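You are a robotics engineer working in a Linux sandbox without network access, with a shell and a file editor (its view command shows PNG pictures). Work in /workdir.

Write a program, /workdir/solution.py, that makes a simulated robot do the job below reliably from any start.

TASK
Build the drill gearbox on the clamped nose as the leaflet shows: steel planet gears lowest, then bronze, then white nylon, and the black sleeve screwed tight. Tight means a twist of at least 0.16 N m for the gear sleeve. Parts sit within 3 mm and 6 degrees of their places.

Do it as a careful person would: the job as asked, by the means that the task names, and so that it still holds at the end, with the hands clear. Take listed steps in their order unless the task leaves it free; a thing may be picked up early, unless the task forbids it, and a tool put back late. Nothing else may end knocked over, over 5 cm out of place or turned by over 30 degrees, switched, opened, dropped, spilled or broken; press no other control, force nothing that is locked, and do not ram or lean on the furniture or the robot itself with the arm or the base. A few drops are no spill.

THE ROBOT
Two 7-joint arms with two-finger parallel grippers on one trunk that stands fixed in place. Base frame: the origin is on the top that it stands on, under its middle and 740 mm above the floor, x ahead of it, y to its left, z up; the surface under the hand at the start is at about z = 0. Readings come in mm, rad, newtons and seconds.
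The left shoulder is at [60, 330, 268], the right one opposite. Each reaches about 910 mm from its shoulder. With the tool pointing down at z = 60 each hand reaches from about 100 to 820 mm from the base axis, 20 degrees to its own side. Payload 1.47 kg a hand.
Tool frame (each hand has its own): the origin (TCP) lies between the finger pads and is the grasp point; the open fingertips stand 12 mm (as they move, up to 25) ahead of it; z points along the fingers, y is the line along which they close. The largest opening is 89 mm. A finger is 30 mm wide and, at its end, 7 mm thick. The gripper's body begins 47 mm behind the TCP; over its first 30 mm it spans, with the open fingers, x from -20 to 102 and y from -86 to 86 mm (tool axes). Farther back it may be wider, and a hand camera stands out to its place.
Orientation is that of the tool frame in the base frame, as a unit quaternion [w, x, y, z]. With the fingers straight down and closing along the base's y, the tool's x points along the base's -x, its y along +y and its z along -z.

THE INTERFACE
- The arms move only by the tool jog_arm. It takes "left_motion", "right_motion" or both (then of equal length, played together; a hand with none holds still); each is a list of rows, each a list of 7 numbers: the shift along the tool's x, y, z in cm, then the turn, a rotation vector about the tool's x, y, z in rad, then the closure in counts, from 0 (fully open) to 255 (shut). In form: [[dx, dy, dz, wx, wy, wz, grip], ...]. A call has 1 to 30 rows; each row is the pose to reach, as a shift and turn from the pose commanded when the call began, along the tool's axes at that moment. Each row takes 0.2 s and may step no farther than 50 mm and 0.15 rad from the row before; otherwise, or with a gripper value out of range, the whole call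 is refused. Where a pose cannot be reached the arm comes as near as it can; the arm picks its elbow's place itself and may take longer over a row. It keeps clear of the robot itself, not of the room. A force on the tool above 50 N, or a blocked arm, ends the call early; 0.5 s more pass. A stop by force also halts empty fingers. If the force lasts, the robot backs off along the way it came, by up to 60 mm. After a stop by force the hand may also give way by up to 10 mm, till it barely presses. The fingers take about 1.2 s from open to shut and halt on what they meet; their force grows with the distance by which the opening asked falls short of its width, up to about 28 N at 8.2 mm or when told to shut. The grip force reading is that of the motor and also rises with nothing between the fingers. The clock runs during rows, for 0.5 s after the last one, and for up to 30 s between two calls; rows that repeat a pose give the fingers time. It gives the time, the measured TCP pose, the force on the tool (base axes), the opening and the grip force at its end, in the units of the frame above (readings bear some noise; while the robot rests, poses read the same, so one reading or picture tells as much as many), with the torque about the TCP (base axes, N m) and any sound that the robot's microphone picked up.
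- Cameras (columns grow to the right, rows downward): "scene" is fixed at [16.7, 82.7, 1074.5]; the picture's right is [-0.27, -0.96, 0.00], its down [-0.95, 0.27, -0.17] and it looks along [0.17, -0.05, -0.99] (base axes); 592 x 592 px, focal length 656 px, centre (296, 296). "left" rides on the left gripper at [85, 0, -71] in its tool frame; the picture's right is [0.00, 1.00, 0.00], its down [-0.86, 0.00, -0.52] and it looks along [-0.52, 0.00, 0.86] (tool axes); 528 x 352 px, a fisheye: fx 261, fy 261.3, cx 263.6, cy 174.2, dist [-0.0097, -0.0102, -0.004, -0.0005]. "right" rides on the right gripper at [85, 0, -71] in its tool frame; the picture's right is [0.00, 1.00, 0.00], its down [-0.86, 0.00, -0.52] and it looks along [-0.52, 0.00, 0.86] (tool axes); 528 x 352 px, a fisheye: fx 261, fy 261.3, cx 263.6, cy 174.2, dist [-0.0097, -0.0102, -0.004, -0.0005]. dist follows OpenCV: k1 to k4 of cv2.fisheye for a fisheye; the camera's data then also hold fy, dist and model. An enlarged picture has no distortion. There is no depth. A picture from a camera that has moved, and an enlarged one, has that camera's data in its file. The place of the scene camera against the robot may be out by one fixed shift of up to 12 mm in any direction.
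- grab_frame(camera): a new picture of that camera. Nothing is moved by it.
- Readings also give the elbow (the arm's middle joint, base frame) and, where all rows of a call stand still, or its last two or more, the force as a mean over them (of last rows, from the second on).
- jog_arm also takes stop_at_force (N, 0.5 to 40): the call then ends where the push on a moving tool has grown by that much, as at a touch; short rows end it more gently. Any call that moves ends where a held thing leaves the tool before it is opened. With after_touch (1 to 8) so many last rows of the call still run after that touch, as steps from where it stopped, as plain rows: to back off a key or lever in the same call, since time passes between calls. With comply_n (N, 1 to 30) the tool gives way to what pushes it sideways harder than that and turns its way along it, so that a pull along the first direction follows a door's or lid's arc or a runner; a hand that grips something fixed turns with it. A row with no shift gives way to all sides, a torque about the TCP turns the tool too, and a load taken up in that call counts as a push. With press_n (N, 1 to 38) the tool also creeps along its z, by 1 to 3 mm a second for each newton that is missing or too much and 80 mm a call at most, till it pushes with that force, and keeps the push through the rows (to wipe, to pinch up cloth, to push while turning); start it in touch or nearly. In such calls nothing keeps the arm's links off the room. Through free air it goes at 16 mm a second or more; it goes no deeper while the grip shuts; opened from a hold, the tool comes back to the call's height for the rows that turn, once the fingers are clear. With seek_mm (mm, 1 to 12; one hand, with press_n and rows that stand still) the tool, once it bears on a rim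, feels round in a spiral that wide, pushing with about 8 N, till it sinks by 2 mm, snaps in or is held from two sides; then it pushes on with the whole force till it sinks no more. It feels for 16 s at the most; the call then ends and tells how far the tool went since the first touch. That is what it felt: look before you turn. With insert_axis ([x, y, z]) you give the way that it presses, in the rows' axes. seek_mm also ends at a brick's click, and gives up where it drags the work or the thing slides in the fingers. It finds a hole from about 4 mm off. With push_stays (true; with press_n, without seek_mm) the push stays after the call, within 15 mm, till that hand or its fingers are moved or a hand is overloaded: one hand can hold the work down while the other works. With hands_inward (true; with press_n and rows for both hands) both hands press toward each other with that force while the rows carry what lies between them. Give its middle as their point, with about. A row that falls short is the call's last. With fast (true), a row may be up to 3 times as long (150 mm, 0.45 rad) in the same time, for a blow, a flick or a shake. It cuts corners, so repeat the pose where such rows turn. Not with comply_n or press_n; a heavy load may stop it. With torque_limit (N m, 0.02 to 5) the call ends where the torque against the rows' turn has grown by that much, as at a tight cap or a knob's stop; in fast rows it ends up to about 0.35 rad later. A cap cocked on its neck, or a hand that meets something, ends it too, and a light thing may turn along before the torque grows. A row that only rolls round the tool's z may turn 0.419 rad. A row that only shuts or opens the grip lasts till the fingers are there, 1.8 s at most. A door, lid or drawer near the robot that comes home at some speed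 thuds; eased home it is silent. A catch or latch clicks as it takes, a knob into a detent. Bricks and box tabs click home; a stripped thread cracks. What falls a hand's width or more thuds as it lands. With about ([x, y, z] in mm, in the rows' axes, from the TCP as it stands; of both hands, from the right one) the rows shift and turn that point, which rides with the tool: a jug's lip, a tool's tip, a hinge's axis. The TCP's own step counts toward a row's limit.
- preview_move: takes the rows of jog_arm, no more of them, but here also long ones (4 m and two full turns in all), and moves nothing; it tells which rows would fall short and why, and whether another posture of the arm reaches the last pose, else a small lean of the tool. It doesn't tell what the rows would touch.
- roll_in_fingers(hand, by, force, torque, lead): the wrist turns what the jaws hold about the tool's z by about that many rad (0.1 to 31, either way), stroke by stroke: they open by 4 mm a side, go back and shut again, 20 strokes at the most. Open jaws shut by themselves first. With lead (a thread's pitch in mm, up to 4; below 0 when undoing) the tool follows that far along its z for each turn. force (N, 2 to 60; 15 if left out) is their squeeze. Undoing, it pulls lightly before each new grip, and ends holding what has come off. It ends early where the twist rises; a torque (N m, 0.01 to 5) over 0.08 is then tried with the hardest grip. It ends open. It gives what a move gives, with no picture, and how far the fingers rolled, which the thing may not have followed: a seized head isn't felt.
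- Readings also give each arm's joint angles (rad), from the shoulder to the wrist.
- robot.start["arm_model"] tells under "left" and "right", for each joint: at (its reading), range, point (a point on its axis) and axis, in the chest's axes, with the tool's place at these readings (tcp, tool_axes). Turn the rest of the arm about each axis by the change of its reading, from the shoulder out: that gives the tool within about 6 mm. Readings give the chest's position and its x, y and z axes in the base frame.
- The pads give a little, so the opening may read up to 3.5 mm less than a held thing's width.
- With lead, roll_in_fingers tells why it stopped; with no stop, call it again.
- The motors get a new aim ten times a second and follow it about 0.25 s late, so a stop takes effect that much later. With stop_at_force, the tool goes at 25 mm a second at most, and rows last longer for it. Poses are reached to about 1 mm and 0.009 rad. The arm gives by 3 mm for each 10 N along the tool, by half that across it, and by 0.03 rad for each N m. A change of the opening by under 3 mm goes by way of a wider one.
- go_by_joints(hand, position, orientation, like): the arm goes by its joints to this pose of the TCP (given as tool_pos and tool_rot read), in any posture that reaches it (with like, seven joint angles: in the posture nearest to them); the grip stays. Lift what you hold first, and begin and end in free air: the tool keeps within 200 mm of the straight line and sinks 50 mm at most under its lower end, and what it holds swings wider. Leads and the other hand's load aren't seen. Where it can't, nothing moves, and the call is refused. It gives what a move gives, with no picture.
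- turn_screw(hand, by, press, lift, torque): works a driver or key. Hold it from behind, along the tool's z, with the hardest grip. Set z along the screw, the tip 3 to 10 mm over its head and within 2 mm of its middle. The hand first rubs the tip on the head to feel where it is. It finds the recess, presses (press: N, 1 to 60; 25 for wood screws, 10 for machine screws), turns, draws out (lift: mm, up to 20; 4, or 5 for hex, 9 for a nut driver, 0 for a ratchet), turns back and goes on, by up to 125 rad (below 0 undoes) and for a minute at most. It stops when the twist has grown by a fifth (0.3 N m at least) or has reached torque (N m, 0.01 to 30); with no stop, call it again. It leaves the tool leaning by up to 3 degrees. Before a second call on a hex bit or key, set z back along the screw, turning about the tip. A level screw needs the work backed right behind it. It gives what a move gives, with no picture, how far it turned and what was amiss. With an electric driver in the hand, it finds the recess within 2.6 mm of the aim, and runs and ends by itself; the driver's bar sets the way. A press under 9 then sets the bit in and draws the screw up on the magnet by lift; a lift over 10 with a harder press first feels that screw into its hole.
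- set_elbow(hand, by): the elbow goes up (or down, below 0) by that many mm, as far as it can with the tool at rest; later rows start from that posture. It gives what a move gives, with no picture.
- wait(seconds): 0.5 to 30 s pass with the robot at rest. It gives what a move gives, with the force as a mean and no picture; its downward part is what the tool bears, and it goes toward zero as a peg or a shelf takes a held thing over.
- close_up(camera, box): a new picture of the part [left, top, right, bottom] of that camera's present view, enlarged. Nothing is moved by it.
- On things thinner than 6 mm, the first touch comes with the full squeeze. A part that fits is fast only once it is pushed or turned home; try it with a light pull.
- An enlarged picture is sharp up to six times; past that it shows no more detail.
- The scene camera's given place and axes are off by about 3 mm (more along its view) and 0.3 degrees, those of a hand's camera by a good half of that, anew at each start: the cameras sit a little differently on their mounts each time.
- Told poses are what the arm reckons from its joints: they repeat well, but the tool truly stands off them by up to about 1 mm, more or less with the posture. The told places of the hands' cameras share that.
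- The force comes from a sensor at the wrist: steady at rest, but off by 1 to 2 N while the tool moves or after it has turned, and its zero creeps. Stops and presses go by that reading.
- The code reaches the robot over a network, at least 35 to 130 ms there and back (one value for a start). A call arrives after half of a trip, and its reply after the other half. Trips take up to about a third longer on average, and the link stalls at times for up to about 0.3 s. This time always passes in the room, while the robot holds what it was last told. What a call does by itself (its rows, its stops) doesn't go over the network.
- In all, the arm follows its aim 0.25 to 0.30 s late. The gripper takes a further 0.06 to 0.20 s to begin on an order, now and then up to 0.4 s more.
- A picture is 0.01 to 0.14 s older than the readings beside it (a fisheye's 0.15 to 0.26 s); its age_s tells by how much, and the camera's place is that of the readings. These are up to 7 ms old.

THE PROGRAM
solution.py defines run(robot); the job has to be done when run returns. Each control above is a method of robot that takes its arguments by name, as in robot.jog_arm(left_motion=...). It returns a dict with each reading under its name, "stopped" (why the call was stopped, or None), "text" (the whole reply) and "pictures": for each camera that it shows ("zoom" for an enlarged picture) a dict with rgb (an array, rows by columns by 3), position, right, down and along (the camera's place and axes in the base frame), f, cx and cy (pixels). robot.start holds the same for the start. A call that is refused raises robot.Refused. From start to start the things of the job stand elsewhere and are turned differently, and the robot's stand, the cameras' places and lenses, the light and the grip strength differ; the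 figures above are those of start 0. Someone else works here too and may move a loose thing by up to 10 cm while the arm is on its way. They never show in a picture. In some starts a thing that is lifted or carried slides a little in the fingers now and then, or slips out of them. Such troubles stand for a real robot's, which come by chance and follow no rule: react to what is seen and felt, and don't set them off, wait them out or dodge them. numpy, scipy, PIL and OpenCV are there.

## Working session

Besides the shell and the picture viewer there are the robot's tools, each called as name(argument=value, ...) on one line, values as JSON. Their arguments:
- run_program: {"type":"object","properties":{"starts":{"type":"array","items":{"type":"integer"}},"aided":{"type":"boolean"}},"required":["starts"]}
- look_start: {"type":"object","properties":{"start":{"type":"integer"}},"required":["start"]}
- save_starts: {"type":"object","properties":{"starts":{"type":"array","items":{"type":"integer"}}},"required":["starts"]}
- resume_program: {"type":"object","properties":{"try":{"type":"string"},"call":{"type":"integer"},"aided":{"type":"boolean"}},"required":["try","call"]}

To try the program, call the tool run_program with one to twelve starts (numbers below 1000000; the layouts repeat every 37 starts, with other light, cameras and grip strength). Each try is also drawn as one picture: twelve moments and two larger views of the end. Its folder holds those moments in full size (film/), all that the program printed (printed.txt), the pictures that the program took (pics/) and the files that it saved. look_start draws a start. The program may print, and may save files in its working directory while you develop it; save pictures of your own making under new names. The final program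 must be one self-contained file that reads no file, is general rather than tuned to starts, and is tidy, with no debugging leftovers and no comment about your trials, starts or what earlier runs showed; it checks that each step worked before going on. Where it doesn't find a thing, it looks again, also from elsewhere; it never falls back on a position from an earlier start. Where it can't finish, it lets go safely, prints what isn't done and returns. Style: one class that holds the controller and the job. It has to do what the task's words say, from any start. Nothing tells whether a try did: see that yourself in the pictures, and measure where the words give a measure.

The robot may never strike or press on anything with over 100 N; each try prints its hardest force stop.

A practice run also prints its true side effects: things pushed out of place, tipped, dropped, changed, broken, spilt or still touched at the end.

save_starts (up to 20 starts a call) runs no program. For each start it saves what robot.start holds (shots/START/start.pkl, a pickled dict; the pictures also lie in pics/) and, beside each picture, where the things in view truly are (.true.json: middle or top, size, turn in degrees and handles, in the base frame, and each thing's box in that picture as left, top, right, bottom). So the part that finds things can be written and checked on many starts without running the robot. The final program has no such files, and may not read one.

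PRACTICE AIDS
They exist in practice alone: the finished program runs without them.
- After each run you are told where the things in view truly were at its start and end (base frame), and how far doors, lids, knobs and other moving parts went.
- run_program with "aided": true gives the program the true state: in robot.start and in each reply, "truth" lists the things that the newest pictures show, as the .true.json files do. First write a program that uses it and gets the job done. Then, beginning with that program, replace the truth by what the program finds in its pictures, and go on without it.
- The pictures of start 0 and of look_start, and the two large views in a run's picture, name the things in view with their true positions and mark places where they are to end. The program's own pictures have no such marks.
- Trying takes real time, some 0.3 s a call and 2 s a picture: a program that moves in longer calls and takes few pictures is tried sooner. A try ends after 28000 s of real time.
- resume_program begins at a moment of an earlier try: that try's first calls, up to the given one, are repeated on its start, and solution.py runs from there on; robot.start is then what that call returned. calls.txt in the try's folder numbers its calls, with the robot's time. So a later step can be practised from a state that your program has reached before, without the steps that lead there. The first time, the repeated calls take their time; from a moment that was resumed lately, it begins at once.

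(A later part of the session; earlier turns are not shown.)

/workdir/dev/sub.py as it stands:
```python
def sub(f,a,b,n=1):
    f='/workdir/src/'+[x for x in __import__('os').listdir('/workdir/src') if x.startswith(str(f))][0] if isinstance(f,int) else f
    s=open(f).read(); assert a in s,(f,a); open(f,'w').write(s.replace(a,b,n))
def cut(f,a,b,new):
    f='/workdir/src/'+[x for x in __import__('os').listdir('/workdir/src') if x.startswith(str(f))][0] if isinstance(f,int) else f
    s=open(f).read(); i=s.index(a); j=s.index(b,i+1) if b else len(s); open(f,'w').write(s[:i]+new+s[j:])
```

```bash
cd /workdir && ls dev src && cat dev/ed.py && cat dev/sub.py
```

```text
dev:
aid.py
base.py
det.py
det2.py
dims.py
e1.py
e10.py
e11.py
e12.py
e13.py
e14.py
e2.py
e3.py
e4.py
e5.py
e6.py
e7.py
e8.py
e9.py
ed.py
fit1.py
full.py
g1.py
g2.py
g3.py
g4.py
g5.py
g6.py
g7.py
grip.py
k1.py
k2.py
kin.py
mast.py
meas.py
mon.sh
names.py
off.py
p1.py
rect.py
rect2.py
rep.sh
src_1000
st.py
sub.py
t1.py
t2.py
t3.py
t4.py
t5.py
t6.py
t7.py
t8.py
t9.py
trace.py
u1.py
u2.py
u3.py
u4.py
u5.py
u6.py
v1.py
v2.py
w1.py
w10.py
w11.py
w12.py
w2.py
w3.py
w4.py
w5.py
w6.py
w7.py
w8.py
w9.py
x1.py
x2.py
x3.py
x4.py
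x5.py

src:
1_geometry.py
2_shapes.py
3_arm.py
4_vision.py
5_constants.py
6_controller.py
7_planner.py
8_survey.py
9_job.py
from sub import *
sub(2,'''ARM_ZONE = make_shape([tube(76, 0, 130), tube(86, 130, 330), brick((-108, -40), (-38, 38), (0, 68))])''',
'''ARM_HULL = make_shape([tube(66, 0, 155, at=(18, 0)), tube(69.5, 0, 155, at=(-30, 0)), tube(56, 155, 330)])''')
sub(2,'brick((-56, -32), (-22, 22), (-120, -77))','brick((-46, -32), (-22, 22), (-120, -77))')
sub(3,'np.array([[-40], [40]])','np.array([[-86], [86]])')
sub(3,'''JOINTS_TO = np.array([2.6, 1.9, 3, 3.1, 2.2, 2.7, 2.8])
''','''JOINTS_TO = np.array([2.6, 1.9, 3, 3.1, 2.2, 2.7, 2.8])
LIMB_RADII = np.clip(44 + 25 * (np.arange(42) - 12), 44, 103)
SWINGS = [0.95, 1.6, 0.4]
''')
sub(3,'on_circle(1, compass(8)) + 0.1 * Z','on_circle(1, compass(8)) + 0.25 * Z')
sub(3,'''def parking(arm):
    """The tool's pose while an arm waits, out on its own side."""''','''def parking(arm, swing):
    """The tool's pose while an arm waits, swung out to its own side by so much."""''')
sub(3,'np.sign(shoulder[1]) * 0.95','np.sign(shoulder[1]) * swing')
sub(5,'ABOVE_ALL = 240','ABOVE_ALL = 280')
sub(5,'HOOP_PLAY = 12.3\n','')
sub(6,'''        self.bearing = 0
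''','''        self.bearing = 0
        self.swings = list(SWINGS)
''')
sub(6,'''        bodies += [(ARM_ZONE if hand else ARM_FOOT, frame(arm.points[0] * [1, 1, 0]), 6 * (side == hand)) for side, arm in self.arms.items()]
''','''        bodies += [(ARM_HULL, frame(arm.points[0] * [1, 1, 0]), 0 if hand else -3) for arm in self.arms.values()]
''')
sub(6,'''        balls = self.parked[other_than(hand)]
        return np.minimum(cdist(points, balls).min(1) - 103, cdist(points, POLE).min(1) - 22) - BODY_MARGIN''',
'''        to_arm = cdist(points, self.parked[other_than(hand)]) - LIMB_RADII
        return np.minimum(to_arm.min(1), cdist(points, POLE).min(1) - 22) - BODY_MARGIN''')
sub(6,'points[..., 2] - 200)','points[..., 2] - ABOVE_ALL)')
sub(6,'def free(joints, margin):','def free(joints, margin, climb):')
sub(6,'(lows + np.maximum(length(apart[..., :2]) - 30, 0))','(lows + climb * np.maximum(length(apart[..., :2]) - 30, 0))')
sub(6,'''free(glide(postures, 0.4), WAY_MARGIN).all() else None
        for margin in (WAY_MARGIN, 5, 1.5):
            if corners is None:
                corners = shortest_way(np.vstack([postures, stations(arm, ends, postures)]), partial(free, margin=margin))''',
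'''free(glide(postures, 0.4), WAY_MARGIN, 1).all() else None
        for margin, climb in ((WAY_MARGIN, 1), (5, 1), (5, 0.2), (1.5, 0.2)):
            if corners is None:
                nodes = np.vstack([postures, stations(arm, ends, postures)])
                corners = shortest_way(nodes, partial(free, margin=margin, climb=climb))''')
sub(6,'''                if stopped not in (None, SHORT):
                    raise Setback(f"the hand was stopped on its way ({stopped})")
''','')
sub(6,'Where the arm falls short, it backs off.','Where the arm is held up, it backs off.')
sub(6,'self.go(hand, parking(self.arms[hand]))','self.go(hand, parking(self.arms[hand], self.swings[0]))')
sub(6,'''    def travel(self, hand, goal, width=None):''','''    def park_anew(self, swings):
        """Parks both arms at the first of some swings; it decides where their shoulders stand out."""
        self.swings = swings
        for hand in sorted(HANDS, key=lambda hand: hand not in self.working):
            self.working.add(hand)
            self.park(hand)

    def travel(self, hand, goal, width=None):''')
sub(8,'parking(self.arms[hand])) is None','parking(self.arms[hand], SWINGS[0])) is None')

sub(7,'grasp = self.try_grasp(hand, thing, tools[k], joints)','grasp = self.try_grasp(hand, thing, tools[k], joints, shape.width)')
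cut(7,'    def tried(self','    def tried(self','''    def best_nip(self, gear):
        """The best grasp of a gear's top with the very tips of the fingers, or None. The tips lean, with their
        lower corners on the bench. A gear on its edge is taken by its faces."""
        width, top, headings = gear.shape.width, 9, compass(48)
        if looks(gear.shape, gear.pose)[0] is GEAR_ON_EDGE:
            width, top, headings = 9, 13, np.arctan2(-gear.pose[0, 2], gear.pose[1, 2]) + compass(2)
        heading, lean, side = (grid.ravel() for grid in np.meshgrid(headings, np.arange(-0.6, 0.61, 0.02), np.arange(-12, 12.1, 1)))
        level = 15 * np.abs(np.sin(lean)) - side * np.sin(lean)
        places = apply(gear.pose, gear.shape.middle) * [1, 1, 0] + np.outer(level, Z)
        tools = frame(places) @ spin(Z, heading) @ spin(Y, lean) @ spin(X, np.pi) @ frame(-np.outer(side, X) - Z * fingertip(width))
        costs = np.maximum(level + 5 - top, 0) + 0.3 * np.maximum(np.abs(side) - 8, 0) + np.abs(lean)
        corners, choices = gripper(round(width + 5)).corners, []
        for hand in HANDS:
            order = np.flatnonzero(top - level > 2.2)
            for points in (corners[corners[:, 2] > 20], corners[::4], corners):
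                order = order[self.clearance(hand, tools[order], points, [gear]) > 0.8]
            order = order[costs[order].argsort()[:300]]
            joints, reached = solve(self.arms[hand], tools[order])
            totals = costs[order] + self.effort(hand, joints)
            choices += [(totals[k], hand, order[k], joints[k]) for k in np.flatnonzero(reached)]
        best = None
        for bound, hand, k, joints in sorted(choices, key=lambda choice: choice[0]):
            if best and bound >= best.cost - 0.5:
                break
            grasp = not any(self.tried(gear, tools[k], hand)) and self.try_grasp(hand, gear, tools[k], joints, width)
            if grasp:
                grasp.cost += bound
                best = grasp if best is None or grasp.cost < best.cost else best
        return best

''')
s=open('/workdir/src/7_planner.py').read()
a=s.index('    def try_grasp'); b=s.index('    # ------------------------------------------------------------ picking')
t=s[a:b].replace('shape.width','width').replace('tool, joints):','tool, joints, width):').replace('"""A grasp at this tool pose with','"""A grasp of some width at this tool pose with').replace('cost=cost, hand=hand, tool=tool, standoff=way[-1], opening=','cost=cost, hand=hand, tool=tool, standoff=way[-1], width=width, opening=')
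open('/workdir/src/7_planner.py','w').write(s[:a]+t+s[b:])
sub(7,'''    def approach(self, thing, targets):
        """Takes a hand to a thing and looks at it. Returns a grasp from there that serves a target, or None."""
        grasp = self.plan(thing, targets)''','''    def approach(self, thing, plan):
        """Takes a hand to a thing and looks at it. Returns the grasp that a plan then gives, or None."""
        grasp = plan(thing)''')
sub(7,'''            grasp = self.plan(thing, targets)
            if grasp and looked''','''            grasp = plan(thing)
            if grasp and looked''')
sub(7,'''    def pick(self, thing, grasp):
        """Grips a thing and lifts it clear."""
        hand, shape = grasp.hand, thing.shape
        self.order[hand] = closure(grasp.opening)
        if not alike(self.tool(hand), grasp.standoff, 6, 0.06):
            self.go(hand, grasp.standoff)
        above = grasp.tool @ frame(-Z * (length((grasp.standoff - grasp.tool)[:3, 3]) - 24))
        self.move(hand, above, rest=1)
        self.move(hand, grasp.tool @ frame(Z * shape.dip), step=5, rest=1, stop_at_force=6)
        if apply(inverse(grasp.tool), self.tool(hand)[:3, 3])[2] > -1.5:
            self.grip(hand, -1)
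''','''    def descend(self, grasp, dip):
        """Takes the open fingers to a grasp, and by dip beyond it unless they touch down. Tells whether they got there."""
        hand = grasp.hand
        self.order[hand] = closure(grasp.opening)
        if not alike(self.tool(hand), grasp.standoff, 6, 0.06):
            self.go(hand, grasp.standoff)
        self.move(hand, grasp.tool @ frame(-Z * (length((grasp.standoff - grasp.tool)[:3, 3]) - 24)), rest=1)
        self.move(hand, grasp.tool @ frame(Z * dip), step=5, rest=1, stop_at_force=6)
        return apply(inverse(grasp.tool), self.tool(hand)[:3, 3])[2] > -1.5

    def pick(self, thing, grasp):
        """Grips a thing and lifts it clear."""
        hand, shape = grasp.hand, thing.shape
        if self.descend(grasp, shape.dip):
            self.grip(hand, -1)
''')
sub(9,'grasp = self.approach(thing, targets)','grasp = self.approach(thing, partial(self.plan, targets=targets))')
sub(9,'grasp = self.approach(thing, seats)','grasp = self.approach(thing, partial(self.plan, targets=seats))')
cut(9,'    def best_drag(','    def make_way(','''    def best_drag(self, hand, gear):
        """The straight shift of a hand that takes the gear in its fingers most into the open."""
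        shifts = on_circle(1, compass(36))[:, None] * np.arange(0, 73, 4)[:, None]
        tools, places = frame(shifts.reshape(-1, 3)) @ self.tool(hand), apply(gear.pose, gear.shape.middle) + shifts
        gaps = self.clearance(hand, tools, gripper(round(self.opening(hand))).skin, [gear]).reshape(shifts.shape[:2])
        gaps = np.minimum(gaps, self.room(places, [gear]) - 8)
        clear = (gaps > np.minimum(gaps[:, :1] + 0.1 * length(shifts), 2) - 0.3) & solve(self.arms[hand], tools)[1].reshape(gaps.shape)
        free = ndimage.map_coordinates(self.freedom([gear]), np.moveaxis((places - BENCH[0, 0])[..., :2] / CELL, -1, 0), order=1)
        merit = np.where(np.cumprod(clear, 1), np.minimum(free, 60) - 0.1 * length(shifts), -99)
        return shifts.reshape(-1, 3)[merit.argmax()]

    def draw_out(self, gear):
        """Nips a gear that can't be gripped and draws it over the mat into the open. Tells whether that was tried.
        The squeeze is light, or the gear would pop out."""
        grasp = gear.kind == "gear" and apply(gear.pose, gear.shape.middle)[2] < 9 and self.approach(gear, self.best_nip)
        if not grasp:
            return False
        hand, shift = grasp.hand, 0 * Z
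        if self.descend(grasp, 2):
            self.grip(hand, grasp.width - 2)
            start = self.tool(hand)
            self.move(hand, moved(self.commanded[hand], self.best_drag(hand, gear) + 0.7 * Z), step=6, stop_at_force=8)
            shift = (self.tool(hand) - start)[:3, 3] * [1, 1, 0]
            self.grip(hand, grasp.opening)
        self.move(hand, moved(grasp.standoff, shift), step=12, rest=3)
        before, gear.pose = gear.pose, moved(gear.pose, shift)
        if not self.refit(hand, gear, 9):
            gear.pose = before
        drawn = length((gear.pose - before)[:3, 3]) > 4
        gear.failures = [] if drawn else [*gear.failures, (hand, grasp.tool)]
        return True

''')
sub(9,'''        Where none can, they are all made out anew."""''','''        Where none can, they are all made out anew and the arms are parked otherwise."""''')
sub(9,'''                    self.examine([view])
                raise Setback''','''                    self.examine([view])
                self.park_anew(self.swings[1:] + self.swings[:1])
                raise Setback''')
sub(9,'''                self.steps.pop(0)
''','''                self.steps.pop(0)
                if self.swings != SWINGS:
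                    self.park_anew(SWINGS)
''')
sub(6,'self.swings = list(SWINGS)','self.swings = SWINGS')
def sub(f,a,b,n=1):
    f='/workdir/src/'+[x for x in __import__('os').listdir('/workdir/src') if x.startswith(str(f))][0] if isinstance(f,int) else f
    s=open(f).read(); assert a in s,(f,a); open(f,'w').write(s.replace(a,b,n))
def cut(f,a,b,new):
    f='/workdir/src/'+[x for x in __import__('os').listdir('/workdir/src') if x.startswith(str(f))][0] if isinstance(f,int) else f
    s=open(f).read(); i=s.index(a); j=s.index(b,i+1) if b else len(s); open(f,'w').write(s[:i]+new+s[j:])
```

```bash
cd /workdir && cp dev/src_1000/*.py src/ && python3 - <<'E'
s=open('dev/ed.py').read()
s=s.replace("cut(7,'    def tried(self','    def tried(self','''","sub(7,'    def tried(self','''")
s=s.replace("""        return best

''')
s=open""","""        return best

    def tried(self''')
s=open""")
open('dev/ed.py','w').write(s)
E
./py ed.py && ./build.sh dev/full.py && python3 dev/names.py core.py; wc -l src/*; cat src/5_constants.py src/6_controller.py
```

```text
2023 solution.py
unused []
no such attr set() unused methods set()
   117 src/1_geometry.py
   178 src/2_shapes.py
   125 src/3_arm.py
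   272 src/4_vision.py
    33 src/5_constants.py
   326 src/6_controller.py
   386 src/7_planner.py
   262 src/8_survey.py
   259 src/9_job.py
  1958 total
SHORT = "out of reach"
TOUCH = "lies on the row's line"
SCATTER = np.diag([0.5] * 3 + [0.004] * 3) ** 2
LET_GO = 6
LIFT = 10
MOST_LEAN = 1.1
STEEP = 0.6
SEEN = 0.4
MISSES = [(0, 0), (0, 0), (0, 0.9), (0, -0.9), (0.7, 0), (-0.7, 0), (0, 1.8), (0, -1.8)]
SEAT_LEVELS = {"spindle": 22.6, "ring": 62, "washer": 41.2, "motor": 33, "sleeve": 54, "gear": 0, "carrier": 0}
HOVER = {"spindle": 12, "gear": 13, "carrier": 25, "ring": 12, "washer": 25, "motor": 25, "sleeve": 12}


RESTS = {"gear": [(0, 1), (np.pi / 2, 15)], "carrier": [(0, 1), (0.56, 16), (0.3, 8), (np.pi, 1)],
         "spindle": [(0, 1), (1.26, 36), (np.pi, 1)], "motor": [(0, 1), (1.67, 36), (1.35, 36), (1, 36), (np.pi, 1)],
         "ring": [(0, 1), (np.pi / 2, 36)], "sleeve": [(0, 1), (np.pi, 1), (np.pi / 2, 36)]}
COUNTS = {"motor": 1, "sleeve": 1, "ring": 1, "washer": 1, "spindle": 1, "carrier": 2, "gear": 9}
STEPS = [("spindle", None), *[("gear", "steel")] * 3, ("carrier", None), *[("gear", "bronze")] * 3, ("carrier", None),
         *[("gear", "nylon")] * 3, ("ring", None), ("washer", None), ("motor", None), ("sleeve", None)]
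ABOVE_ALL = 280
ABOVE_PARTS = 80
TIPS_UPRIGHT = {"gear": (0, 0.3, 0.55), "carrier": (0, 0.56, 1, 1.3)}
TIGHT = 0.3
THREAD = 5


def make_target(place, tilts=(0,), cost=0, skip=(), hover=30, releases=(0, 2, 4, 7), haste=0.1, on_pin=False, **facts):
    """A place to set a part down at one of some tilts, coming from hover above it. The part is let go at one
    of the heights releases, at a cost of haste for each mm. The things to skip aren't in the hand's way."""
    return SimpleNamespace(place=place, tilts=tilts, cost=cost, skip=skip, hover=hover, releases=releases, haste=haste,
                           on_pin=on_pin, **facts)


# ---------------------------------------------------------------- the controller and the job

class GearboxBuilder:
    def __init__(self, robot):
        self.robot = robot
        self.readings = robot.start
        self.arms = {hand: arm_model(robot.start, hand) for hand in HANDS}
        self.order = {hand: closure(robot.start[f"{hand}_gripper_width"]) for hand in HANDS}
        self.mount = {hand: np.zeros(3) for hand in HANDS}
        self.offset = {hand: np.zeros(3) for hand in HANDS}
        self.load = {hand: None for hand in HANDS}
        self.parked = {hand: self.links(hand) for hand in HANDS}
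        self.commanded, self.doubt = {}, {}
        for hand in HANDS:
            self.start_anew(hand)
        self.working = set(HANDS)
        self.things = []
        self.floor = ABOVE_ALL
        self.sides = [-np.inf, np.inf]
        self.nose = self.clamp = self.mat = None
        self.bearing = 0
        self.swings = SWINGS
        self.traces = []
        self.steps = list(STEPS)

    # ------------------------------------------------------------ readings

    def call(self, control, **arguments):
        try:
            reply = getattr(self.robot, control)(**arguments)
        except self.robot.Refused as refusal:
            raise Setback(f"a call was refused ({refusal})") from refusal
        if "left_tool_pos" in reply:
            self.readings = reply
        return reply

    def tool(self, hand):
        w, x, y, z = self.readings[f"{hand}_tool_rot"]
        return frame(self.readings[f"{hand}_tool_pos"] - self.offset[hand], Rotation.from_quat([x, y, z, w]).as_rotvec())

    def joints(self, hand):
        return solve(self.arms[hand], self.tool(hand), self.readings[f"{hand}_joint angles"])[0][0]

    def links(self, hand):
        return limbs(self.arms[hand], np.array([self.readings[f"{hand}_joint angles"]]))[0]

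    def opening(self, hand):
        return self.readings[f"{hand}_gripper_width"]

    # ------------------------------------------------------------ clearance

    def room(self, points, skip=(), hand=None):
        """How far points are from the bench's things and from the robot's fixed parts. Those of a hand
        also have to keep off the other arm, and farther off the robot."""
        flat = points.reshape(-1, 3)
        gap = np.minimum(FAR_SIDE - flat[:, 0], 60)
        bodies = [(thing.shape, thing.pose, 0) for thing in self.things if not among(thing, skip)]
        bodies += [(ARM_HULL, frame(arm.points[0] * [1, 1, 0]), 0 if hand else -3) for arm in self.arms.values()]
        bodies += [(TRUNK, frame(), 4 if hand else -2)]
        for shape, pose, margin in bodies:
            near = length(flat - apply(pose, shape.middle)) < shape.size + margin + 25
            if near.any():
                gap[near] = np.minimum(gap[near], distance(shape, pose, flat[near]) - margin)
        high = flat[:, 2] > 70
        if hand and high.any():
            gap[high] = np.minimum(gap[high], self.room_aloft(hand, flat[high]))
        return gap.reshape(points.shape[:-1])

    def room_aloft(self, hand, points):
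        """How far points are from the other arm, parked, and from the camera pole."""
        to_arm = cdist(points, self.parked[other_than(hand)]) - LIMB_RADII
        return np.minimum(to_arm.min(1), cdist(points, POLE).min(1) - 22) - BODY_MARGIN

    def arm_room(self, hand, joints):
        """For rows of joint angles: how far the arm's links keep off the other arm, the pole and the bench's things."""
        balls = limbs(self.arms[hand], joints)
        gap = self.room_aloft(hand, balls.reshape(-1, 3)).reshape(balls.shape[:2]) - 42
        low = balls[..., 2] < 340
        for thing in self.things:
            near = low & (length(balls - apply(thing.pose, thing.shape.middle)) < thing.shape.size + 90)
            if near.any():
                gap[near] = np.minimum(gap[near], distance(thing.shape, thing.pose, balls[near]) - 58)
        return gap.min(1)

    def clearance(self, hand, poses, points, skip=()):
        """For each tool pose: how near these points of the tool frame come to anything but the bench.

        What stands to the sides of the job's things isn't known, so the hand stays high there.
        """
        poses = np.reshape(poses, (-1, 4, 4))
        points = points @ poses[:, :3, :3].transpose(0, 2, 1) + poses[:, None, :3, 3]
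        within = np.minimum(points[..., 1] - self.sides[0], self.sides[1] - points[..., 1])
        return np.minimum(self.room(points, skip, hand), np.maximum(within, points[..., 2] - ABOVE_ALL)).min(1)

    # ------------------------------------------------------------ motion

    def rows(self, hand, poses):
        steps = inverse(self.commanded[hand]) @ np.array(poses)
        return np.column_stack([steps[:, :3, 3] / 10, turn_of(steps), np.full(len(steps), self.order[hand])]).tolist()

    def start_anew(self, hand):
        """Takes the measured pose for the commanded one, as the robot does after a stop."""
        self.commanded[hand], self.doubt[hand] = self.tool(hand), SCATTER

    def track(self, hand, pose, settled):
        """Notes a new commanded pose. Rows are relative, so a small error of the last one is carried
        along and grows with the way; a Kalman filter takes it out again where the tool is at rest."""
        lever = np.eye(6)
        lever[:3, 3:] = np.cross((pose - self.commanded[hand])[:3, 3], np.eye(3))
        doubt = lever @ self.doubt[hand] @ lever.T + SCATTER / 50
        gain = doubt @ np.linalg.inv(doubt + SCATTER) * settled
        error = gain @ [*(self.tool(hand) - pose)[:3, 3], *turn_of(self.tool(hand) @ inverse(pose))]
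        self.commanded[hand], self.doubt[hand] = moved(pose, error[:3], error[3:]), doubt - gain @ doubt

    def follow(self, hand, poses, rest=0, **guards):
        """Takes the tool through poses, and holds the last for some rows. Tells why it stopped, if it did."""
        poses = list(poses) + list(poses[-1:]) * rest
        while poses:
            batch, poses = poses[:30], poses[30:]
            reply = self.call("jog_arm", **{f"{hand}_motion": self.rows(hand, batch)}, **guards)
            short, touched = SHORT in reply["text"], TOUCH in reply["text"]
            if touched:
                line = unit((batch[-1] - self.commanded[hand])[:3, 3])
                self.track(hand, moved(batch[-1], line * ((self.tool(hand) - batch[-1])[:3, 3] @ line)), False)
            elif reply["stopped"] or short:
                self.start_anew(hand)
            else:
                self.track(hand, batch[-1], rest > 1 and not poses)
            if reply["stopped"] or short and not alike(self.tool(hand), batch[-1], 8, 0.04):
                return reply["stopped"] or SHORT
        return None

    def move(self, hand, goal, step=30, rest=2, **guards):
        return self.follow(hand, between(self.commanded[hand], goal, step), rest, **guards)

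    def grip(self, hand, width):
        self.order[hand] = closure(width)
        self.call("jog_arm", **{f"{hand}_motion": [[0, 0, 0, 0, 0, 0, self.order[hand]]]})

    def way_to(self, hand, goal, width=0, jams=()):
        """Tool poses that lead through free air to a goal and round the places of jams, or None.
        But for its ends, the way stays above the floor."""
        arm, load = self.arms[hand], self.load[hand]
        points = gripper(round(max(width, self.opening(hand)))).coarse
        if load:
            points = np.vstack([points, apply(load.in_hand, load.shape.skin)])
        ends, postures = np.array([self.tool(hand), goal]), np.array([self.joints(hand), solve(arm, goal)[0][0]])
        gaps, lows = self.clearance(hand, ends, points) - 1, lowest(ends, points) - 2
        arm_gap = min(self.arm_room(hand, postures).min() - 3, 0)

        def free(joints, margin, climb):
            poses = forward(arm, joints)[0]
            apart = poses[:, None, :3, 3] - ends[:, :3, 3]
            gap = np.minimum((gaps + 0.07 * length(apart)).min(1), margin)
            low = np.minimum((lows + climb * np.maximum(length(apart[..., :2]) - 30, 0)).min(1), self.floor)
            clear = (self.clearance(hand, poses, points) > gap) & (lowest(poses, points) > low) & (self.arm_room(hand, joints) > arm_gap)
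            for jam in jams:
                clear &= length(poses[:, :3, 3] - jam) > min(70, 0.8 * length(ends[:, :3, 3] - jam).min())
            return clear

        corners = postures if free(glide(postures, 0.4), WAY_MARGIN, 1).all() else None
        for margin, climb in ((WAY_MARGIN, 1), (5, 1), (5, 0.2), (1.5, 0.2)):
            if corners is None:
                nodes = np.vstack([postures, stations(arm, ends, postures)])
                corners = shortest_way(nodes, partial(free, margin=margin, climb=climb))
        if corners is None:
            return None
        poses = forward(arm, glide(corners, 0.15))[0]
        pace = np.clip(self.clearance(hand, poses[1:], points) / WAY_MARGIN, 0.3, 1)
        steps = np.maximum(length(np.diff(poses[:, :3, 3], axis=0)) / 36, length(turn_of(poses[1:] @ inverse(poses[:-1]))) / 0.115)
        rows = np.unique(np.floor(np.append(0, np.cumsum(steps / pace))), return_index=True)[1][1:]
        return [*poses[rows], goal]

    def jam_on(self, hand, way):
        """Where on a way the arm would fall short, or None."""
        way = way[::-(len(way) // 30 + 1)][::-1]
        rows = np.array(self.rows(hand, way))
        for before, turn in zip(rows[:, 3:6], rows[1:, 3:6]):
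            turn -= 2 * np.pi * unit(turn) * (length(turn - before) > np.pi)
        text = self.call("preview_move", **{f"{hand}_motion": rows.tolist()})["text"]
        for row, shift, turn in re.findall(r"row (\d+): [^;]*; short by ([\d.]+) mm and ([\d.]+) rad", text):
            if float(shift) > 2.5 or float(turn) > 0.03:
                return way[int(row) - 1][:3, 3]
        return None

    def raise_elbow(self, hand):
        """Takes an elbow that has drifted out and down back up to where the plans have it."""
        arm = self.arms[hand]
        sag = forward(arm, solve(arm, self.tool(hand))[0])[1][0, 3, 2] - self.readings[f"{hand}_elbow"][2]
        if sag > 20:
            self.call("set_elbow", hand=hand, by=min(sag, 200))

    def take(self, hand, way):
        """Follows a way; piece by piece where the hand leans so far that the arm could sink with its elbow."""
        piece = 6 if tilt_of(np.array(way)).min() < np.pi - STEEP else len(way)
        for first in range(0, len(way), piece):
            if piece < len(way) or tilt_of(way[-1]) < np.pi - STEEP:
                self.raise_elbow(hand)
            stopped = self.follow(hand, way[first:first + piece], 3 * (first + piece >= len(way)))
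            if stopped:
                return stopped
        return None if alike(self.commanded[hand], way[-1], 1.5, 0.015) else self.move(hand, way[-1])

    def go(self, hand, goal, width=None):
        """Goes through free air to a pose, setting the opening on the way. Where the arm is held up, it backs off."""
        jams = []
        for _ in range(5):
            way = self.way_to(hand, goal, width or 0, jams)
            if way is None:
                break
            if width is not None:
                self.order[hand] = closure(width)
            jam = self.jam_on(hand, way)
            if jam is None:
                stopped = self.take(hand, way)
                if not stopped and alike(self.tool(hand), goal, 3, 0.03):
                    return
                jam = self.tool(hand)[:3, 3]
                self.move(hand, way[max(length(np.array(way)[:, :3, 3] - jam).argmin() - 2, 0)])
            elif length(jam - goal[:3, 3]) < 5:
                break
            jams.append(jam)
        raise Setback("there is no free way for the hand")

    def park(self, hand):
        if hand in self.working:
            self.go(hand, parking(self.arms[hand], self.swings[0]))
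            self.parked[hand] = self.links(hand)
            self.working.discard(hand)

    def park_anew(self, swings):
        """Parks both arms at the first of some swings; it decides where their shoulders stand out."""
        self.swings = swings
        for hand in sorted(HANDS, key=lambda hand: hand not in self.working):
            self.working.add(hand)
            self.park(hand)

    def travel(self, hand, goal, width=None):
        """Parks the other arm, then goes to a pose."""
        self.park(other_than(hand))
        self.working.add(hand)
        self.go(hand, goal, width)

    def effort(self, hand, joints):
        """What it costs to reach rows of joint angles: the way there, and being near a joint's end."""
        way = np.abs(joints - self.readings[f"{hand}_joint angles"])[:, [0, 6]] @ [0.1, 0.06]
        cramped = np.maximum(np.abs(joints[:, [0, 3, 6]] - [0, 1.92, 0]) - [1.9, 1.02, 2.3], 0).sum(1)
        return way + cramped + 0.1 * (hand not in self.working)

    # ------------------------------------------------------------ pictures

    def picture(self, hand, point, radius):
        """An enlarged picture of the ball with this radius round a point."""
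        lens = self.robot.start["pictures"][hand]
        right, down, along = apply(inverse(self.tool(hand) @ CAMERA), point)
        off_axis = np.arctan2(np.hypot(right, down), along)
        middle = [lens["cx"], lens["cy"]] + lens["f"] * off_axis * unit(np.array([right, down]))
        half = np.clip(lens["f"] * np.arctan2(radius, length([right, down, along])), 44, 170)
        middle = np.clip(middle, half, np.array(lens["rgb"].shape[1::-1]) - half)
        reply = self.call("close_up", camera=hand, box=[*(middle - half).tolist(), *(middle + half).tolist()])
        tool = self.tool(hand)
        view = make_view(reply["pictures"]["zoom"], tool, tool[:3, :3] @ self.mount[hand] - self.offset[hand], self.opening(hand))
        view.links = np.vstack([self.links(hand)[:-12], self.links(other_than(hand))])
        return view

    def shows(self, view, points, things=(), margin=7):
        """Which points a view shows, with neither the robot nor these things before them."""
        seen = in_picture(view, project(view, points), 8)
        bodies = [(view.hand, view.tool, 3), (TRUNK, frame(), 7), *((thing.shape, thing.pose, margin) for thing in things)]
        for shape, pose, grown in bodies + [(ARM_FOOT, frame(arm.points[0] * [1, 1, 0]), 5) for arm in self.arms.values()]:
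            seen[seen] = ~hidden(shape, pose, points[seen], view.eye, -grown)
        for balls, radius in ((view.links, 65), (POLE, 26)):
            rays = unit(points[seen] - view.eye)
            along = np.maximum(rays @ (balls - view.eye).T, 0)
            seen[seen] = (length(balls - view.eye) ** 2 - along ** 2).min(1) > radius ** 2
        return seen

    def blockers(self, point, skip=()):
        """The shapes and poses of the things that may hide what is at a point."""
        return [(thing.shape, thing.pose) for thing in self.things if not among(thing, skip)
                and length(apply(thing.pose, thing.shape.middle) - point) < thing.shape.size + 90]

    def look(self, point, radius, away, slant, hands=HANDS, bearing=None):
        """Takes a picture of a point from so far away, slanting by about so much from the vertical."""
        turn, slants = (grid.ravel() for grid in np.meshgrid(compass(24), np.arange(0, 1.1, 0.15)))
        tools = frame(point) @ spin(Z, turn) @ spin(Y, slants) @ frame(Z * away) @ spin(Y, -0.27) @ spin(X, np.pi) @ frame(-CAMERA[:3, 3])
        choices, tries = [], 3
        for hand in hands:
            joints, reached = solve(self.arms[hand], tools)
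            across = -point[1] * np.sign(self.arms[hand].points[0, 1])
            costs = 2 * np.abs(slants - slant) + self.effort(hand, joints) + max(across - 60, 0) / 150
            if bearing is not None:
                costs += np.abs(wrap(turn - bearing))
            choices += [(costs[k], hand, k, joints[k]) for k in np.flatnonzero(reached)]
        for _, hand, k, joints in sorted(choices, key=lambda choice: choice[0]):
            sight = point + unit(apply(tools[k], CAMERA[:3, 3]) - point) * np.arange(45, away, 10)[:, None]
            if (self.clearance(hand, tools[k], gripper(89).coarse)[0] > 20 and self.arm_room(hand, joints[None])[0] > 0
                    and lowest(tools[k], gripper(89).corners) > self.floor and self.room(sight).min() > 0):
                try:
                    self.travel(hand, tools[k], 89)
                    return self.picture(hand, point, radius)
                except Setback:
                    tries -= 1
                    if not tries:
                        break
        return None

    def calibrate(self, hand):
        """Finds how the camera sits on its mount from looks all round the nose. Returns how far off this arm has the nose."""
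        rows, seen = [], []
        outward = np.angle((self.nose.pose[:3, 3] - self.arms[hand].points[0]) @ [1, 1j, 0])
        for bearing in (-1.9, 0, 1.9):
            view = self.look(apply(self.nose.pose, Z * 55), 36, 165, 0.45, [hand], outward + bearing)
            if view:
                pose, support = locate(view, self.nose.shape, [self.nose.pose], spread(9, 1), [4, 4, 4, 0.003, 0.003, 0.01])
                if support > 0.5:
                    rows.append(np.hstack([np.eye(3)[:, :2], -view.tool[:3, :3]]))
                    seen.append(pose[:3, 3] - self.nose.pose[:3, 3])
        if not rows:
            raise Setback("the nose isn't where it was seen")
        rows, seen = np.vstack(rows), np.concatenate(seen)
        found = np.linalg.solve(rows.T @ rows + np.diag([0, 0, 0.02, 0.02, 0.02]), rows.T @ seen)
        self.mount[hand] += found[2:]
        return np.array([*found[:2], 0])
```

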